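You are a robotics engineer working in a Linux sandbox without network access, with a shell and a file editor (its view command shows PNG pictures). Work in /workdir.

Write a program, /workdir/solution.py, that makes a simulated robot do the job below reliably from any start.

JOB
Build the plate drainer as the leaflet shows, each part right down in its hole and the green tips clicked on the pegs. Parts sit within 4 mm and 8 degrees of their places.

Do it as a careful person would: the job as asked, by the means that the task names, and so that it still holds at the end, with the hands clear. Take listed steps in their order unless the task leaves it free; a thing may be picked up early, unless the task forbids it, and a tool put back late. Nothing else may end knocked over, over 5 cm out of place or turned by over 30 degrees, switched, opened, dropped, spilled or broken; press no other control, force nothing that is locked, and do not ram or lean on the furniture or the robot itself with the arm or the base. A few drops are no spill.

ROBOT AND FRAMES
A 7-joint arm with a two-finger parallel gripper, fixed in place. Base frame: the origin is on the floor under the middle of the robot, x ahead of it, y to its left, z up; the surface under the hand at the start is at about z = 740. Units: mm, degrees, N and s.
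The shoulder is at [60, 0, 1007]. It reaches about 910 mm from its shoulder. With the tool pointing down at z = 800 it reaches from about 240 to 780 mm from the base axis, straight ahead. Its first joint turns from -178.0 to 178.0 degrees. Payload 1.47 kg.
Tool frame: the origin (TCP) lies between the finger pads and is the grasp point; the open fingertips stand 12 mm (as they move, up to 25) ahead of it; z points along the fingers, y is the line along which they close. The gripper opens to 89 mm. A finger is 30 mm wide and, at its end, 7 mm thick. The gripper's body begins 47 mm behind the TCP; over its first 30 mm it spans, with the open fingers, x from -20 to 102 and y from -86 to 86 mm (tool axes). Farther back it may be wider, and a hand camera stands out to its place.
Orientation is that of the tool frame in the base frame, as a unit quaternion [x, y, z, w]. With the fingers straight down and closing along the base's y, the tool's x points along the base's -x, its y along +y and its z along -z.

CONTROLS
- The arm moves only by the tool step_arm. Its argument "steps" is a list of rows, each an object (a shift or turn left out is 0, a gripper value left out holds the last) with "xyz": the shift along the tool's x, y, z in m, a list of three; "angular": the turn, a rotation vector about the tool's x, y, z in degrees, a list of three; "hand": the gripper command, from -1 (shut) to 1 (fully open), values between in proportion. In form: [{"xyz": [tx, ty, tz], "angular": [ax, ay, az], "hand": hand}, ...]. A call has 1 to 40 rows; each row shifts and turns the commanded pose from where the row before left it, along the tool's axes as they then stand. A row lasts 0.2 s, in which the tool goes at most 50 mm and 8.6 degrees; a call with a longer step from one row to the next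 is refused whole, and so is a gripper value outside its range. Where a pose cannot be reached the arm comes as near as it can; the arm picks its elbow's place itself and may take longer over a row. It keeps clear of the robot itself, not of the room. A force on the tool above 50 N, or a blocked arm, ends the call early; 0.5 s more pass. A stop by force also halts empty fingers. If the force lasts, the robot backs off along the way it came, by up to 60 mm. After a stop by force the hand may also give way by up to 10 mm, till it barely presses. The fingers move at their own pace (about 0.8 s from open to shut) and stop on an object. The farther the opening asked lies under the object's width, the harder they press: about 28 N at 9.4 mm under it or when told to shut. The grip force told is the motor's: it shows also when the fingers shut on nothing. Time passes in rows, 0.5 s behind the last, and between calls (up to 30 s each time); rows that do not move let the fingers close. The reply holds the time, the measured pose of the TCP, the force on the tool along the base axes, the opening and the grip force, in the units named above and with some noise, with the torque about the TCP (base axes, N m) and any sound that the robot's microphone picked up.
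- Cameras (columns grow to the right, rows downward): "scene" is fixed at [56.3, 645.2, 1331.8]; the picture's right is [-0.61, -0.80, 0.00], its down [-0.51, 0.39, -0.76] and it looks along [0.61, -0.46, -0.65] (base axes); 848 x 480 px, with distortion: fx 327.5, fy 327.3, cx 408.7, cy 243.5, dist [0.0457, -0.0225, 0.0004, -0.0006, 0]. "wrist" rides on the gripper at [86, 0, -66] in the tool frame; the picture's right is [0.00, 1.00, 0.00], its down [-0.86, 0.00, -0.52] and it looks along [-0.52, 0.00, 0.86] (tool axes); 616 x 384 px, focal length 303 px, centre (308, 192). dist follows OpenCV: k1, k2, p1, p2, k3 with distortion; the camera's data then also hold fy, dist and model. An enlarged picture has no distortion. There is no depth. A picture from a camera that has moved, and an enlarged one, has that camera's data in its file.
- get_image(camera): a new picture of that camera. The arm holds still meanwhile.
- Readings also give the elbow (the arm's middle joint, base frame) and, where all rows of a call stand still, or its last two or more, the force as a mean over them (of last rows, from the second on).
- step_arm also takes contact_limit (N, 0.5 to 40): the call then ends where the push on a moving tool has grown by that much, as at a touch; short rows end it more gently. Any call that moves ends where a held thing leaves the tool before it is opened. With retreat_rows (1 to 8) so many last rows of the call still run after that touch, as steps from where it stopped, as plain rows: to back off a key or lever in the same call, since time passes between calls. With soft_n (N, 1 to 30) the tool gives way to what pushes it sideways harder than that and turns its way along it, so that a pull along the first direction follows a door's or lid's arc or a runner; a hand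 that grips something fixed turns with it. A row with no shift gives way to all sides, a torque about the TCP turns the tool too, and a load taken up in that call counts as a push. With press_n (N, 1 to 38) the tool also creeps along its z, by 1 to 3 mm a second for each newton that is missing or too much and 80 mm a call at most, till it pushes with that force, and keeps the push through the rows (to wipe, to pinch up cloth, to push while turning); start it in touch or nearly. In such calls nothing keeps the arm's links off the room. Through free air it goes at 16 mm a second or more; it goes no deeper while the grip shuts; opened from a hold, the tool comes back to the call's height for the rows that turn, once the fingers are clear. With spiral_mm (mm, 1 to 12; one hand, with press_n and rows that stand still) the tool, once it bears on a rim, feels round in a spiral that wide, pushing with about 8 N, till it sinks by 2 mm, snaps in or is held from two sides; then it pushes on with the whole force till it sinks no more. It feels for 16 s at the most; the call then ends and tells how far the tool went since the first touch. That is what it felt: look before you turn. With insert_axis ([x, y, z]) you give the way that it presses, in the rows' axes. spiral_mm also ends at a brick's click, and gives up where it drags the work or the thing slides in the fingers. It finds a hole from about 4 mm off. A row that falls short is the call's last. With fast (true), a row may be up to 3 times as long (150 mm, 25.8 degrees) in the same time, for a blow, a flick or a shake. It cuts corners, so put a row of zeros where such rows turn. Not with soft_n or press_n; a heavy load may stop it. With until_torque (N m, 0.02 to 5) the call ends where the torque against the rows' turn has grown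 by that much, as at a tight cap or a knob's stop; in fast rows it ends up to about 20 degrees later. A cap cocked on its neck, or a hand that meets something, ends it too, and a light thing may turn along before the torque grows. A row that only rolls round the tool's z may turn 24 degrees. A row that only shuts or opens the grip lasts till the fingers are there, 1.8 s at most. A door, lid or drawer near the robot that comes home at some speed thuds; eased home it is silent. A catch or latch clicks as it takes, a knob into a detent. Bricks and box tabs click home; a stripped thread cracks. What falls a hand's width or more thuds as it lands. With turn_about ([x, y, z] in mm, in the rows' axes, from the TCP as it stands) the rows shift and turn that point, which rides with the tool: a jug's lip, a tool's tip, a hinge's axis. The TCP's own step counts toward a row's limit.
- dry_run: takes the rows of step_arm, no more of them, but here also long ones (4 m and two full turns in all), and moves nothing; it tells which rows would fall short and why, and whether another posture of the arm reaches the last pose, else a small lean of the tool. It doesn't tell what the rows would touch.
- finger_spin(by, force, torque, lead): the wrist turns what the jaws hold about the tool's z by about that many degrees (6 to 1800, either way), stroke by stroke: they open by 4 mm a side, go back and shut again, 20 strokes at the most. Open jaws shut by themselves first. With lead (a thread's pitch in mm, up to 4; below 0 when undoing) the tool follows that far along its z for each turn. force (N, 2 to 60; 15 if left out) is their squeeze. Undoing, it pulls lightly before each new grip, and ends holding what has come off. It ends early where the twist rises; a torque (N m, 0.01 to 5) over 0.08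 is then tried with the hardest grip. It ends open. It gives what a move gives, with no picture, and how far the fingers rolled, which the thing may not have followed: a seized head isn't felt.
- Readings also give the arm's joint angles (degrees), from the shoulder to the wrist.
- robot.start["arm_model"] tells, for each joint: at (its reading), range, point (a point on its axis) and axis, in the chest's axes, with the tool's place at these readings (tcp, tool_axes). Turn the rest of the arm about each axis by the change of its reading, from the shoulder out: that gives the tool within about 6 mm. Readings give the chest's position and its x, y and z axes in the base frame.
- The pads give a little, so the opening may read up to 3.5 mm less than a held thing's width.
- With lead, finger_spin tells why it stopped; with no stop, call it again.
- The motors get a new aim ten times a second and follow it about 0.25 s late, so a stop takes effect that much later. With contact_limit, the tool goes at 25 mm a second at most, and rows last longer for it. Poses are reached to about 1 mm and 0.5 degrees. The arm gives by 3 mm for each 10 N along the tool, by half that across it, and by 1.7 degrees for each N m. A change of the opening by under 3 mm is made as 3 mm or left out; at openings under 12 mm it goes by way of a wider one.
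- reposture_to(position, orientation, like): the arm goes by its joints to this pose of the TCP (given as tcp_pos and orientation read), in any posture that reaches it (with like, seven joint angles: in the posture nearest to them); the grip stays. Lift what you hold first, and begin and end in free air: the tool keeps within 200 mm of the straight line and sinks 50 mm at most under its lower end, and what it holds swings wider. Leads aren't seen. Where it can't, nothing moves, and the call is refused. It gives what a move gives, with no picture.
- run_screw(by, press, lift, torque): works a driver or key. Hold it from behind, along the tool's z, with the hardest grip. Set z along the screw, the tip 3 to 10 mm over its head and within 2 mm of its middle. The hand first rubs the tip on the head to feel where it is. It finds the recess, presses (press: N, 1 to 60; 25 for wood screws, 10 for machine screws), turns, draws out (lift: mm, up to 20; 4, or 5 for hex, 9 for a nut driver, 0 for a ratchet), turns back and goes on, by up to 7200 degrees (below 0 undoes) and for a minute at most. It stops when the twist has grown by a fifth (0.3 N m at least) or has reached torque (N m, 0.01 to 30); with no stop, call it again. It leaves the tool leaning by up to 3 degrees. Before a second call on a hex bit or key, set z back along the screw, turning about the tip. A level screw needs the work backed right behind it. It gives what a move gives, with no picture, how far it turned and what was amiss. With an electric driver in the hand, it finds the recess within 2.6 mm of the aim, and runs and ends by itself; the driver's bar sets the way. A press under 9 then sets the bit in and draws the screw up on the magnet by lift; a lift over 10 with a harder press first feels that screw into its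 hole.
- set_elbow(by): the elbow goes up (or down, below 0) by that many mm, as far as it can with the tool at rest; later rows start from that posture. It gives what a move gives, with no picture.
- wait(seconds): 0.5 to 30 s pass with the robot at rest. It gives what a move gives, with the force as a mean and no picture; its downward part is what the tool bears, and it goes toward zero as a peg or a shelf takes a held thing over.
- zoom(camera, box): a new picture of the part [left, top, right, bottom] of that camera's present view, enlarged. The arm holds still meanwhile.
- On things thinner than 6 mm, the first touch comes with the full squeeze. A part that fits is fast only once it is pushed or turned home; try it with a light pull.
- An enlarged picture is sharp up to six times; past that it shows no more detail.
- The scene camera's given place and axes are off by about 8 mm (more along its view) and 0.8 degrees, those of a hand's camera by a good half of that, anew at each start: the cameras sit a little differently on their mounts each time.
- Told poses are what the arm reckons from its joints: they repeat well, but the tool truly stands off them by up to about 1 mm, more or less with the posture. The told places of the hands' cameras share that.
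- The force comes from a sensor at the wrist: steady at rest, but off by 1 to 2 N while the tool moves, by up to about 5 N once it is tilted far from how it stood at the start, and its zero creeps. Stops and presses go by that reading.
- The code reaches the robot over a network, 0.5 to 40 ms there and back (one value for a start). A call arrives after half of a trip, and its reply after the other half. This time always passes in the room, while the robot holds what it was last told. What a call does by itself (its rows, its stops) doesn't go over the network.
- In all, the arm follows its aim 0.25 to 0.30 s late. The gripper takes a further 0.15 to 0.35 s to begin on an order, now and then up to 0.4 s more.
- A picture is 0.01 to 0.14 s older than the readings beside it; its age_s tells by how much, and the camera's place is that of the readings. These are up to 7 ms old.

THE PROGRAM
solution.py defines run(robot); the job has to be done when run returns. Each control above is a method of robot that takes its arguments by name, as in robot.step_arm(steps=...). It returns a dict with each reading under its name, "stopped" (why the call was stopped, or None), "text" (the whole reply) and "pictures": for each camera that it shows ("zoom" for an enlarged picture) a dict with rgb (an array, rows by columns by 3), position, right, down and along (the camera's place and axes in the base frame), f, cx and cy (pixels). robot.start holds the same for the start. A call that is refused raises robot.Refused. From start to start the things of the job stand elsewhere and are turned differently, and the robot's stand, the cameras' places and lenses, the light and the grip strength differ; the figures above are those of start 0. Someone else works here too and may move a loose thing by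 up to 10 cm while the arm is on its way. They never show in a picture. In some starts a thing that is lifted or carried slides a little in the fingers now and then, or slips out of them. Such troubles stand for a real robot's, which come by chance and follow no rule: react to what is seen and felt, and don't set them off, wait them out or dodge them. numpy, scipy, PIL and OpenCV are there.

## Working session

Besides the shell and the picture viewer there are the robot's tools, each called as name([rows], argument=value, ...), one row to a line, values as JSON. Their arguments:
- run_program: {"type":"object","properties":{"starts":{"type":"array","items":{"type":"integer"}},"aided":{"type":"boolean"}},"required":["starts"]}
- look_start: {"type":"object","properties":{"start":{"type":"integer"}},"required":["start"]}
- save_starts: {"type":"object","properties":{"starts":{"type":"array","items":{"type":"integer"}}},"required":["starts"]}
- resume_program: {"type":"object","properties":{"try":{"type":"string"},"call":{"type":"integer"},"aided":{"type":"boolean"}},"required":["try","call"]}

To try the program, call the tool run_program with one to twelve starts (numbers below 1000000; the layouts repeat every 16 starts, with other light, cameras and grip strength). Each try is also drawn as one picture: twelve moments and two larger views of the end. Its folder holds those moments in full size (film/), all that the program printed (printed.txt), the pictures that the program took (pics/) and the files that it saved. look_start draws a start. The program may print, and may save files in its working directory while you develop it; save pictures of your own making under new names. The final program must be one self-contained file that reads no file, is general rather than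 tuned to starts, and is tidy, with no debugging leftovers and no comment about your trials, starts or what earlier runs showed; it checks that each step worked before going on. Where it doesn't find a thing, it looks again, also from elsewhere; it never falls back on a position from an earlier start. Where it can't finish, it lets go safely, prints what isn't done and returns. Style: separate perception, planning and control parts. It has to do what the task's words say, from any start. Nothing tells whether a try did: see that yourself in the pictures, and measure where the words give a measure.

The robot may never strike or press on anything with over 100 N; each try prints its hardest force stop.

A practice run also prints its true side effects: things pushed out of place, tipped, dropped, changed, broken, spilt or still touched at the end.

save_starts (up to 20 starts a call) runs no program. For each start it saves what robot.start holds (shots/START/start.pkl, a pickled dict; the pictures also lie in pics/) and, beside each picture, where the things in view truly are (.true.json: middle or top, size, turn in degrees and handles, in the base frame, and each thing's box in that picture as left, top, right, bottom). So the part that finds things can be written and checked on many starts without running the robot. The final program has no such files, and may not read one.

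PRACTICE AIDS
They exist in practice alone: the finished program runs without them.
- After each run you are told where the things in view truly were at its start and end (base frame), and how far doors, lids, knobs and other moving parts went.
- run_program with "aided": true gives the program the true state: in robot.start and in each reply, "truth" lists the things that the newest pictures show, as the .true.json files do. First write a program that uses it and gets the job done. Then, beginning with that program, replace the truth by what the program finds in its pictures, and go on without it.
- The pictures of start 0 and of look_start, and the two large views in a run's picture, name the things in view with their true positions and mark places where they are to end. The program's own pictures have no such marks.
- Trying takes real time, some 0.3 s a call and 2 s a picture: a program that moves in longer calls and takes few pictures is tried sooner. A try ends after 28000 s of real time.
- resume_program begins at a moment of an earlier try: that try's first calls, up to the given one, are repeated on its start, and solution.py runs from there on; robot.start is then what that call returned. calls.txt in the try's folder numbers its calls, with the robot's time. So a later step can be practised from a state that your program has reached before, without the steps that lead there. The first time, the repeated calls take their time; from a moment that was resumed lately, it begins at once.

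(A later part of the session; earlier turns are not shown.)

run_program(starts=[5,14,12,2])

```text
start 5: the program ran to its end; ended at 768 s after 509 calls; force stops 0; side effects: drainer hoop2 is still touched; picture: runs/020_start5/film.png
truly, at the start (base frame, mm): tall plate hoop middle [440.0, 558.0, 804.0], turned -90.0 degrees; tall plate hoop middle [440.0, 492.0, 804.0], turned -90.0 degrees; tall plate hoop middle [440.0, 459.0, 804.0], turned -90.0 degrees; tall plate hoop middle [440.0, 393.0, 804.0], turned -90.0 degrees; low saucer hoop middle [440.0, 522.0, 788.0], turned -90.0 degrees; low saucer hoop middle [440.0, 423.0, 788.0], turned -90.0 degrees; low saucer hoop middle [440.0, 357.0, 788.0], turned -90.0 degrees; glass peg middle [395.0, -80.0, 807.0], turned -90.0 degrees; glass peg middle [395.0, -136.0, 807.0], turned -90.0 degrees; glass peg middle [395.0, -192.0, 807.0], turned -90.0 degrees; glass peg middle [395.0, -248.0, 807.0], turned -90.0 degrees; cutlery pot middle [507.0, -186.0, 797.0], turned 89.0 degrees; pot drain insert middle [594.0, -136.0, 809.0], turned -162.0 degrees; peg tip middle [312.0, 0.0, 761.0], turned 146.0 degrees; peg tip middle [357.0, -101.0, 761.0], turned 135.0 degrees; peg tip middle [272.0, -202.0, 761.0], turned -18.0 degrees
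truly, at the end (base frame, mm): tall plate hoop middle [440.0, 562.0, 804.0], turned -90.0 degrees; tall plate hoop middle [440.0, 496.0, 804.0], turned -90.0 degrees; tall plate hoop middle [419.0, 235.0, 1084.0], turned -54.0 degrees; tall plate hoop middle [434.0, 225.0, 779.0], turned -105.0 degrees; low saucer hoop middle [440.0, 522.0, 788.0], turned -90.0 degrees; low saucer hoop middle [440.0, 423.0, 788.0], turned -90.0 degrees; low saucer hoop middle [440.0, 357.0, 788.0], turned -90.0 degrees; glass peg middle [516.0, 274.0, 815.0], turned 48.0 degrees; glass peg middle [455.0, 54.0, 781.0], turned 43.0 degrees; glass peg middle [518.0, 194.0, 815.0], turned 117.0 degrees; glass peg middle [520.0, 114.0, 815.0], turned 29.0 degrees; cutlery pot middle [507.0, -186.0, 797.0], turned 89.0 degrees; pot drain insert middle [594.0, -136.0, 809.0], turned -162.0 degrees; peg tip middle [518.0, 194.0, 872.0], turned -160.0 degrees; peg tip middle [516.0, 274.0, 872.0], turned 162.0 degrees; peg tip middle [520.0, 114.0, 872.0], turned 49.0 degrees
DROP peg 2 [   9. -113.  207.] DROP tip 2 [-128. -243.   64.] FAILED tip 4 no tip could be reached FAILED hoop 1 the hand finds no way to its goal FAILED hoop 2 the hand finds no way to its goal  hoop 2 {'relocate': 7, 'SHORT': 6, 'press 4 ': 28, 'press 7 ': 4, 'check q': 18, 'snap': 3, 'DROP': 2, 'FAILED': 3}
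cpu 97 calls 509

start 14: the program ran to its end; ended at 2500 s after 1095 calls; force stops 0; side effects: drainer hoop0 on the floor; picture: runs/020_start14/film.png
truly, at the start (base frame, mm): tall plate hoop middle [22.0, 671.0, 804.0], turned -45.0 degrees; tall plate hoop middle [69.0, 624.0, 804.0], turned -45.0 degrees; tall plate hoop middle [92.0, 601.0, 804.0], turned -45.0 degrees; tall plate hoop middle [139.0, 554.0, 804.0], turned -45.0 degrees; low saucer hoop middle [48.0, 645.0, 788.0], turned -45.0 degrees; low saucer hoop middle [118.0, 575.0, 788.0], turned -45.0 degrees; low saucer hoop middle [165.0, 528.0, 788.0], turned -45.0 degrees; glass peg middle [442.0, 187.0, 807.0], turned -45.0 degrees; glass peg middle [482.0, 148.0, 807.0], turned -45.0 degrees; glass peg middle [521.0, 108.0, 807.0], turned -45.0 degrees; glass peg middle [561.0, 69.0, 807.0], turned -45.0 degrees; cutlery pot middle [564.0, 311.0, 797.0], turned -128.0 degrees; pot drain insert middle [633.0, 217.0, 809.0], turned -72.0 degrees; peg tip middle [351.0, 175.0, 761.0], turned -51.0 degrees; peg tip middle [386.0, 71.0, 761.0], turned -140.0 degrees; peg tip middle [482.0, 100.0, 761.0], turned 120.0 degrees
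truly, at the end (base frame, mm): tall plate hoop middle [212.0, 438.0, 812.0], turned -45.0 degrees; tall plate hoop middle [49.0, 635.0, 769.0], turned 59.0 degrees; tall plate hoop middle [189.0, 462.0, 812.0], turned -45.0 degrees; low saucer hoop middle [50.0, 641.0, 788.0], turned -45.0 degrees; low saucer hoop middle [120.0, 573.0, 788.0], turned -45.0 degrees; low saucer hoop middle [165.0, 528.0, 788.0], turned -45.0 degrees; glass peg middle [455.0, 348.0, 815.0], turned 122.0 degrees; glass peg middle [285.0, 518.0, 815.0], turned 32.0 degrees; glass peg middle [398.0, 405.0, 815.0], turned -101.0 degrees; glass peg middle [341.0, 462.0, 815.0], turned -91.0 degrees; cutlery pot middle [564.0, 311.0, 797.0], turned -128.0 degrees; pot drain insert middle [633.0, 217.0, 809.0], turned -72.0 degrees; peg tip middle [337.0, 201.0, 759.0], turned -47.0 degrees; peg tip middle [285.0, 518.0, 872.0], turned 149.0 degrees; peg tip middle [341.0, 462.0, 872.0], turned 116.0 degrees; peg tip middle [398.0, 405.0, 872.0], turned -167.0 degrees
FAILED tip 4 no tip could be reached DROP hoop 2 [-10. 327. 242.] DROP hoop 3 [-70. 353. 239.] FAILED hoop 3 no tall hoop could be reached FAILED hoop 4 no tall hoop could be reached  hoop 4 {'relocate': 14, 'SHORT': 1, 'press 4 ': 6, 'press 7 ': 4, 'check q': 18, 'snap': 3, 'DROP': 7, 'FAILED': 3, 'left the': 1}
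cpu 853 calls 1092

start 12: the program ran to its end; ended at 500 s after 300 calls; force stops 0; side effects: none; picture: runs/020_start12/film.png
truly, at the start (base frame, mm): tall plate hoop middle [490.0, 558.0, 804.0], turned -90.0 degrees; tall plate hoop middle [490.0, 492.0, 804.0], turned -90.0 degrees; tall plate hoop middle [490.0, 459.0, 804.0], turned -90.0 degrees; tall plate hoop middle [490.0, 393.0, 804.0], turned -90.0 degrees; low saucer hoop middle [490.0, 522.0, 788.0], turned -90.0 degrees; low saucer hoop middle [490.0, 423.0, 788.0], turned -90.0 degrees; low saucer hoop middle [490.0, 357.0, 788.0], turned -90.0 degrees; glass peg middle [445.0, -80.0, 807.0], turned -90.0 degrees; glass peg middle [445.0, -136.0, 807.0], turned -90.0 degrees; glass peg middle [445.0, -192.0, 807.0], turned -90.0 degrees; glass peg middle [445.0, -248.0, 807.0], turned -90.0 degrees; cutlery pot middle [574.0, -86.0, 797.0], turned -73.0 degrees; pot drain insert middle [528.0, -221.0, 809.0], turned -179.0 degrees; peg tip middle [392.0, -118.0, 761.0], turned 93.0 degrees; peg tip middle [408.0, -163.0, 761.0], turned 163.0 degrees; peg tip middle [352.0, -198.0, 761.0], turned -153.0 degrees
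truly, at the end (base frame, mm): tall plate hoop middle [490.0, 562.0, 804.0], turned -90.0 degrees; tall plate hoop middle [490.0, 496.0, 804.0], turned -90.0 degrees; tall plate hoop middle [490.0, 463.0, 804.0], turned -90.0 degrees; tall plate hoop middle [490.0, 397.0, 804.0], turned -90.0 degrees; low saucer hoop middle [490.0, 522.0, 788.0], turned -90.0 degrees; low saucer hoop middle [490.0, 423.0, 788.0], turned -90.0 degrees; low saucer hoop middle [490.0, 357.0, 788.0], turned -90.0 degrees; glass peg middle [568.0, 105.0, 815.0], turned -33.0 degrees; glass peg middle [568.0, 265.0, 815.0], turned 65.0 degrees; glass peg middle [628.0, 182.0, 770.0], turned 105.0 degrees; glass peg middle [568.0, 184.0, 815.0], turned -43.0 degrees; cutlery pot middle [574.0, -86.0, 797.0], turned -73.0 degrees; pot drain insert middle [528.0, -221.0, 809.0], turned -179.0 degrees; peg tip middle [521.0, 208.0, 785.0], turned -105.0 degrees; peg tip middle [568.0, 265.0, 872.0], turned -77.0 degrees; peg tip middle [568.0, 184.0, 872.0], turned 163.0 degrees
DROP tip 1 [ 51.  86. 156.] DROP tip 3 [ -56. -347.  154.] Traceback (most recent call last): AttributeError: 'NoneType' object has no attribute 'pose'   tip 4 {'relocate': 6, 'fingertips': 1, 'press 4 ': 3, 'press 7 ': 3, 'check q': 16, 'snap': 2, 'DROP': 5, 'FAILED': 1}
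cpu 72 calls 300

start 2: the program ran to its end; ended at 675 s after 410 calls; force stops 0; side effects: none; picture: runs/020_start2/film.png
truly, at the start (base frame, mm): tall plate hoop middle [-13.0, 777.0, 804.0], turned -45.0 degrees; tall plate hoop middle [34.0, 730.0, 804.0], turned -45.0 degrees; tall plate hoop middle [57.0, 707.0, 804.0], turned -45.0 degrees; tall plate hoop middle [104.0, 660.0, 804.0], turned -45.0 degrees; low saucer hoop middle [13.0, 751.0, 788.0], turned -45.0 degrees; low saucer hoop middle [83.0, 681.0, 788.0], turned -45.0 degrees; low saucer hoop middle [129.0, 634.0, 788.0], turned -45.0 degrees; glass peg middle [407.0, 293.0, 807.0], turned -45.0 degrees; glass peg middle [446.0, 254.0, 807.0], turned -45.0 degrees; glass peg middle [486.0, 214.0, 807.0], turned -45.0 degrees; glass peg middle [525.0, 175.0, 807.0], turned -45.0 degrees; cutlery pot middle [634.0, 343.0, 797.0], turned 55.0 degrees; pot drain insert middle [513.0, 387.0, 809.0], turned 32.0 degrees; peg tip middle [271.0, 258.0, 761.0], turned -117.0 degrees; peg tip middle [404.0, 216.0, 761.0], turned 19.0 degrees; peg tip middle [406.0, 74.0, 749.0], turned -42.0 degrees
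truly, at the end (base frame, mm): tall plate hoop middle [-15.0, 779.0, 804.0], turned -45.0 degrees; tall plate hoop middle [31.0, 733.0, 804.0], turned -45.0 degrees; tall plate hoop middle [55.0, 709.0, 804.0], turned -45.0 degrees; tall plate hoop middle [101.0, 663.0, 804.0], turned -45.0 degrees; low saucer hoop middle [13.0, 751.0, 788.0], turned -45.0 degrees; low saucer hoop middle [83.0, 681.0, 788.0], turned -45.0 degrees; low saucer hoop middle [129.0, 634.0, 788.0], turned -45.0 degrees; glass peg middle [249.0, 628.0, 815.0], turned -17.0 degrees; glass peg middle [325.0, 592.0, 781.0], turned -147.0 degrees; glass peg middle [307.0, 572.0, 815.0], turned -147.0 degrees; glass peg middle [365.0, 516.0, 815.0], turned -154.0 degrees; cutlery pot middle [634.0, 343.0, 797.0], turned 55.0 degrees; pot drain insert middle [513.0, 387.0, 809.0], turned 32.0 degrees; peg tip middle [249.0, 628.0, 872.0], turned 118.0 degrees; peg tip middle [307.0, 572.0, 872.0], turned -88.0 degrees; peg tip middle [365.0, 517.0, 872.0], turned -75.0 degrees
DROP tip 2 [-110. -278.  154.] DROP tip 3 [ -93. -421.  124.] Traceback (most recent call last): AttributeError: 'NoneType' object has no attribute 'pose'   tip 4 {'relocate': 10, 'fingertips': 1, 'press 4 ': 3, 'press 7 ': 4, 'check q': 20, 'snap': 2, 'DROP': 4, 'FAILED': 1}
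cpu 87 calls 410
```

```bash
cd /workdir && cat > lg.sh <<'E'
#!/bin/bash
# lg.sh run from to  : compact log
sed -n "/== $2/,/== ${3:-zzz}/p" runs/$1/log.txt | grep -v "^   ! \(check_hold\|follow_route\|travel\|fill\)\|^  File\|^    [a-z~^]*[(.:~^]\|^  relocate" | sed 's/np.float64//g; s/  */ /g; s/the commanded pose is now the measured one//' | cut -c1-${W:-210}
E
chmod +x lg.sh; ./lg.sh 020_start5 "peg 2" "tip 1" | head -90
```

```text
== peg 2 t 90.2 # 49
 plan 0.0 lean 0 twist -99 grasp 0 stop None cpu 0.3
 confirm q 0.95 moved [ 0.28 0.31 -0.06] tilt 0.0
DROP peg 2 [ 9. -113. 207.]
 hunt peg [ 9. -113. 151.]
 flat [(0.66, 41, -176, 2, 90, ''), (0.59, 41, -87, 6, 88, ''), (0.59, 41, -87, 3, 89, '')] askew [(0.59, 41, -87, 2, 92, ''), (0.59, 41, -87, 2, 89, ''), (0.46, 116, -81, -22, 90, '')]
 inspect True flat [(0.67, 45, -175, 2, 90, '')] askew [(0.68, 41, -175, 2, 90, '')] [-1. 0. 0.]
 -> peg [ 45. -175. 2.] 90 missing 0
 plan 0.0 lean 0 twist -99 grasp 0 stop None cpu 0.2
 confirm q 0.93 moved [ 0.72 0.6 -0.06] tilt 0.1
 inhand q 0.92 foot [0.02 0.59 0.14] rot [-0.02 0.75 -0. ] w 9.9
 mouth q 0.95 [0.03 0.06 0.51] tilt 0.0
 press 4 #86 from [[0.6, 1.4, 2.5]] to [[-0.0, 0.7, -9.6]] F [0.2, 0.2, 0.2] dt 2.1
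 press 8 #87 from [[-0.0, 0.7, -9.6]] to [[0.9, 1.6, -18.6]] F [-0.7, -0.6, 6.9] dt 2.4
 check q 0.95 off [ 0.53 -0.41 -0. ] tilt 0.3
 check q 0.95 off [ 0.54 -0.41 0.01] tilt 0.2
== peg 3 t 164.5 # 91
 plan 0.0 lean 0 twist -96 grasp 0 stop None cpu 0.2
 confirm q 0.94 moved [ 0.4 0.25 -0.05] tilt 0.2
 inhand q 0.93 foot [0.38 1.01 0.12] rot [-0.1 0.54 0. ] w 9.7
 mouth q 0.85 [-0.49 -0.3 0.06] tilt 0.0
 press 4 #107 from [[-0.5, -0.6, 2.2]] to [[-0.2, -0.1, -10.8]] F [0.1, 0.5, -0.3] dt 2.2
 press 8 #108 from [[-0.2, -0.1, -10.8]] to [[1.6, 0.1, -18.1]] F [-0.6, -0.3, 8.0] dt 2.4
 check q 0.92 off [-0.59 0.21 -0. ] tilt 0.6
 check q 0.93 off [-0.24 0.11 1.04] tilt 0.2
== peg 4 t 201.8 # 115
 plan 3.1 lean 53 twist -6 grasp 7 stop None cpu 1.0
 confirm q 0.60 moved [-3.73 -3.46 0.08] tilt 90.0
 ! take Lost('the peg was lost')
 hunt peg [ 41. -179. 2.]
 flat [(0.55, 42, -182, -23, 90, ''), (0.55, 26, -182, -21, 93, ''), (0.54, 110, -115, 3, 91, '')] askew [(0.56, 41, -182, -21, 87, ''), (0.56, 29, -81, 2, 90, ''), (0.56, 51, -182, -21, 88, '')]
 inspect False flat [(0.51, 43, -165, -21, 90, '')] askew [(0.53, 40, -179, -24, 77, '')] [-1. -0. 0.]
 inspect True flat [(0.59, 28, -80, 4, 88, '')] askew [(0.67, 29, -82, 2, 87, '')] [-0.44 -0.89 0.05]
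 -> peg [ 29. -82. 2.] 87 missing 0
 plan 3.6 lean 27 twist 59 grasp 7 stop None cpu 1.3
 confirm q 0.62 moved [ 0.66 1.61 -0.04] tilt 87.0
 inhand q 0.95 foot [ 4.52 -1.61 -4.62] rot [ 0.31 2.67 -0.53] w 9.7
 mouth q 0.73 [-0.07 1.44 0.25] tilt 0.0
 press 4 #154 from [[0.3, -0.7, 3.1]] to [[0.4, -0.3, -8.8]] F [0.0, -0.1, 0.1] dt 2.2
 press 8 #155 from [[0.4, -0.3, -8.8]] to [[2.3, -0.0, -18.3]] F [-0.5, -0.5, 7.5] dt 2.5
 check q 0.92 off [ 0.7 2.33 -0.04] tilt 2.2
 check q 0.97 off [1.51 3.74 2.72] tilt 4.0
== tip 1 t 282.3 # 162
```

```bash
cd /workdir && W=170 ./lg.sh 020_start5 "tip 1" | grep -v "check q\|confirm\|plan" | awk '/press 4/{n++; if(n>5)next} {print}' | head -80; ls runs/020_start5/*{hunt,inspect}0.jpg
```

```text
== tip 1 t 282.3 # 162
 ! take Lost('the tip was lost')
 hunt tip [-138. -145. -15.]
 flat [(0.96, -135, -241, -15, 1, ''), (0.92, -93, -246, -15, 0, 'X'), (0.91, -93, -246, -15, 0, 'X')] askew []
 inspect True flat [(0.98, -134, -241, -15, 0, '')] askew [(0.98, -134, -241, -15, 0, '')] [-0.01 -0. 1. ]
 -> tip [-134. -241. -15.] 0 missing 0
 inhand q 0.83 foot [-2. 1.2 0.26] rot [-0.46 -2.81 0.12] w 16.5
 mouth q 0.98 [-0.76 0.21 0.02] tilt 0.9
 press 7 #194 from [[-0.2, -0.1, 2.8]] to [[0.7, 0.9, -6.3]] F [-0.1, 0.2, 5.8] dt 2.1
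 #195 334.5 ['heard: snap'] [523.9, 268.7, 889.6] [0.0, -0.1, 9.7] 18.7
 press 14 #196 from [[0.7, 0.9, -6.3]] to [[2.1, 0.9, -12.7]] F [0.0, -0.4, 13.6] dt 4.3
== tip 2 t 346.9 # 203
DROP tip 2 [-128. -243. 64.]
 hunt tip [-134. -241. 45.]
 flat [(0.98, -134, -241, -15, 0, ''), (0.97, -178, -347, -14, 1, 'X'), (0.96, -130, -393, -15, 0, 'X')] askew []
 inspect True flat [(0.98, -134, -240, -14, 0, '')] askew [(0.98, -134, -240, -14, 0, '')] [-0. 0. 1.]
 -> tip [-134. -240. -14.] 0 missing 0
 inhand q 0.81 foot [-1.79 0.87 0.78] rot [-0.23 -2.27 0.06] w 16.7
 mouth q 0.98 [-1.59 0.12 0.02] tilt 0.8
 press 7 #237 from [[-0.3, 0.7, 2.2]] to [[0.5, -0.0, -6.0]] F [-0.4, 0.2, 5.0] dt 2.1
 #238 400.1 ['heard: snap'] [525.5, 186.8, 891.2] [-0.3, 0.2, 8.8] 18.7
 press 14 #239 from [[0.5, -0.0, -6.0]] to [[3.0, 1.9, -12.2]] F [-0.3, 0.5, 13.5] dt 4.3
== tip 3 t 408.9 # 244
 inhand q 0.83 foot [-1.26 0.99 0.47] rot [-0.45 -2.06 0.12] w 16.7
 mouth q 0.98 [-0.44 -0.76 0.03] tilt 0.8
 press 7 #258 from [[0.3, -0.0, 3.0]] to [[1.3, 1.1, -5.6]] F [0.0, 0.2, 4.4] dt 2.2
 press 14 #259 from [[1.3, 1.1, -5.6]] to [[3.4, 0.6, -8.4]] F [-0.1, 0.3, 13.7] dt 2.1
 #260 433.1 ['heard: snap'] [527.2, 107.1, 890.2] [-0.5, 0.3, 16.3] 18.7
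 press 17 #260 from [[3.4, 0.6, -8.4]] to [[4.4, 1.3, -12.6]] F [-0.5, 0.3, 16.3] dt 2.0
== tip 4 t 443.4 # 267
 inhand q 0.84 foot [-1.18 0.74 0.29] rot [-0.21 -2.11 0. ] w 16.5
 mouth q 0.20 [ 0.14 2.41 -0.15] tilt 5.0
 press 7 #281 from [[-0.1, 1.4, 2.6]] to [[1.7, 1.2, -7.5]] F [-0.3, 0.4, 8.3] dt 2.1
 press 14 #282 from [[1.7, 1.2, -7.5]] to [[3.5, 1.6, -7.7]] F [-0.7, 0.3, 13.7] dt 2.2
 press 17 #283 from [[3.5, 1.6, -7.7]] to [[4.1, 1.3, -7.7]] F [-0.4, 0.7, 15.9] dt 2.1
 press 20 #284 from [[4.1, 1.3, -7.7]] to [[5.5, 1.6, -7.9]] F [-0.3, 0.9, 20.4] dt 2.2
 #288 479.6 ['heard: thud'] [522.2, 34.9, 898.4] [0.0, 0.4, 0.3] 35.6
 hunt tip [ 72. -110. 102.]
 flat [(0.67, 73, -107, 11, 1, ''), (0.3, 131, -274, -17, 90, 'X')] askew []
 inspect True flat [(0.87, 73, -107, 11, 0, '')] askew [(0.9, 73, -107, 11, 0, '')] [0. 0. 1.]
 -> tip [ 73. -107. 11.] 0 missing 0
 ! take Lost('the tip was lost')
 hunt tip [ 65. -102. 28.]
 SHORT [-21. -1. 176.] [ -2. -29. -4.] [-1.1, 23.4, -5.3, 110.1, 25.1, 68.9, 35.3]
 SHORT [ 33. -0. 257.] [ 15. -26. 58.] [-1.1, 23.4, -5.3, 110.1, 25.1, 68.9, 35.3]
 reposture [-2.9, 13.0, -5.9] -> [4.2, -9.4, -0.2]
 flat [(0.9, 53, -98, 9, 90, '')] askew []
 inspect True flat [(0.95, 53, -98, 10, 89, '')] askew [(0.95, 53, -98, 10, 89, '')] [-1. 0.04 0.02]
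 -> tip [ 53. -98. 10.] 89 missing 0
FAILED tip 4 no tip could be reached
== hoop 1 t 532.1 # 323
 #324 542.9 ['heard: thud, thud'] [540.3, 60.4, 930.1] [-0.5, -0.1, 0.2] 18.5
 inhand q 0.88 foot [-0.81 0.05 -0.42] rot [ 0.53 -0.42 0.05] w 5.5
 mouth q 0.19 [-0.32 -0.3 0.08] tilt 0.0
 press 4 #338 from [[-0.5, -0.2, 2.6], [-0.5, -0.1, 2.3]] to [[-0.3, -0.4, -0.0], [-0.3, -0.3, -0.5]] F [0.3, 0.3, 2.7] dt 2.1
 inhand q 0.87 foot [ 0.19 -0.49 -0.1 ] rot [0.12 0.19 0.01] w 5.5
 mouth q 0.18 [ 0.18 -0.21 0.04] tilt 0.0
 press 4 #345 from [[0.1, -0.5, 2.8], [0.1, -0.3, 2.8]] to [[0.7, 0.4, 0.2], [0.7, 0.7, 0.3]] F [1.0, 0.1, 3.9] dt 2.2
 press 4 #350 from [[-0.3, 0.1, 2.5], [-0.3, 0.3, 2.5]] to [[0.0, 0.6, 0.1], [0.0, 0.7, -0.2]] F [-0.2, 0.3, 3.1] dt 2.2
 inhand q 0.91 foot [-0.16 0.95 0.2 ] rot [-0.34 -0.05 0.03] w 5.5
 mouth q 0.21 [ 0.2 -0.53 -0.03] tilt 0.0
 press 4 #357 from [[0.6, -0.8, 2.5], [0.6, -0.5, 2.6]] to [[1.0, 0.3, 0.4], [1.0, 0.6, 0.7]] F [0.8, 0.5, 2.5] dt 2.1
 press 4 #362 from [[-0.2, 0.9, 2.9], [-0.2, 0.5, 2.8]] to [[-0.5, 1.6, -0.1], [-0.5, 1.2, -0.2]] F [1.0, 0.6, 2.7] dt 2.1
 inhand q 0.89 foot [-0.35 0.85 0.28] rot [-0.48 -0.09 -0.01] w 5.5
 mouth q 0.20 [ 0.1 -0.3 0.13] tilt 0.0
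 inhand q 0.90 foot [-0.37 2.1 0.86] rot [-1.46 -0.35 -0.08] w 5.5
 mouth q 0.20 [ 0.22 -0.34 0.17] tilt 0.0
 SHORT [ -92. -443. -164.] [0. 0. 0.] [29.0, 12.2, 18.5, 111.7, -17.7, 71.2, 55.4]
 reposture [23.9, -10.0, 14.5] -> [40.1, -9.4, -0.1]
 SHORT [-113. -367. -329.] [ 18. 6. -40.] [40.1, -9.4, -0.1, 107.4, -0.1, 81.8, -0.2]
FAILED hoop 1 the hand finds no way to its goal
== hoop 2 t 635.2 # 407
 #408 638.5 ['heard: thud'] [389.7, 276.6, 1087.0] [-0.1, 0.3, 0.1] 18.0
 ! take Lost('the tall hoop was lost')
 hunt tall hoop [-10. 251. 27.]
 flat [(0.59, -11, 359, 27, 1, ''), (0.55, -20, 78, 3, 90, ''), (0.53, -70, 128, 1, 91, '')] askew [(0.63, -16, 76, 1, 90, ''), (0.55, -15, 80, 7, 89, ''), (0.49, 208, 20
 inspect True flat [(0.48, -17, 76, 3, 90, '')] askew [(0.64, -17, 78, 5, 90, '')] [ 0.65 -0.76 -0. ]
 -> tall hoop [-17. 78. 5.] 90 missing 0
 inhand q 0.88 foot [-1.79 -0.68 0.3 ] rot [ 0.73 -0.69 0.05] w 5.5
 mouth q 0.22 [-0.3 -1.12 0.02] tilt 0.0
runs/020_start5/o005_peg2_hunt0.jpg
runs/020_start5/o006_peg2_inspect0.jpg
runs/020_start5/o014_peg4_hunt0.jpg
runs/020_start5/o015_peg4_inspect0.jpg
runs/020_start5/o016_peg4_inspect0.jpg
runs/020_start5/o021_tip1_hunt0.jpg
runs/020_start5/o022_tip1_inspect0.jpg
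runs/020_start5/o027_tip2_hunt0.jpg
runs/020_start5/o028_tip2_inspect0.jpg
runs/020_start5/o039_tip4_hunt0.jpg
runs/020_start5/o040_tip4_inspect0.jpg
runs/020_start5/o042_tip4_hunt0.jpg
runs/020_start5/o043_tip4_inspect0.jpg
runs/020_start5/o051_hoop2_hunt0.jpg
runs/020_start5/o052_hoop2_inspect0.jpg
```

```bash
cd /workdir && ls && wc -l src/*.py
```

```text
__pycache__
ba0.py
build.sh
dev_survey.py
dev_tail.py
dev_x.py
dv.py
ed.py
lg.sh
lib0.py
meas.py
mkdev.py
mont.py
pics
runs
shots
sol.py
solution.py
src
start0
t1.py
t10.py
t11.py
t12.py
t13.py
t14.py
t15.py
t16.py
t17.py
t18.py
t19.py
t2.py
t20.py
t3.py
t4.py
t5.py
t6.py
t7.py
t8.py
t9.py
tmp
  206 src/10_geometry.py
  229 src/20_kit.py
  491 src/30_perception.py
  372 src/40_planning.py
  171 src/50_control.py
  183 src/60_job.py
  276 src/70_build.py
 1928 total
```

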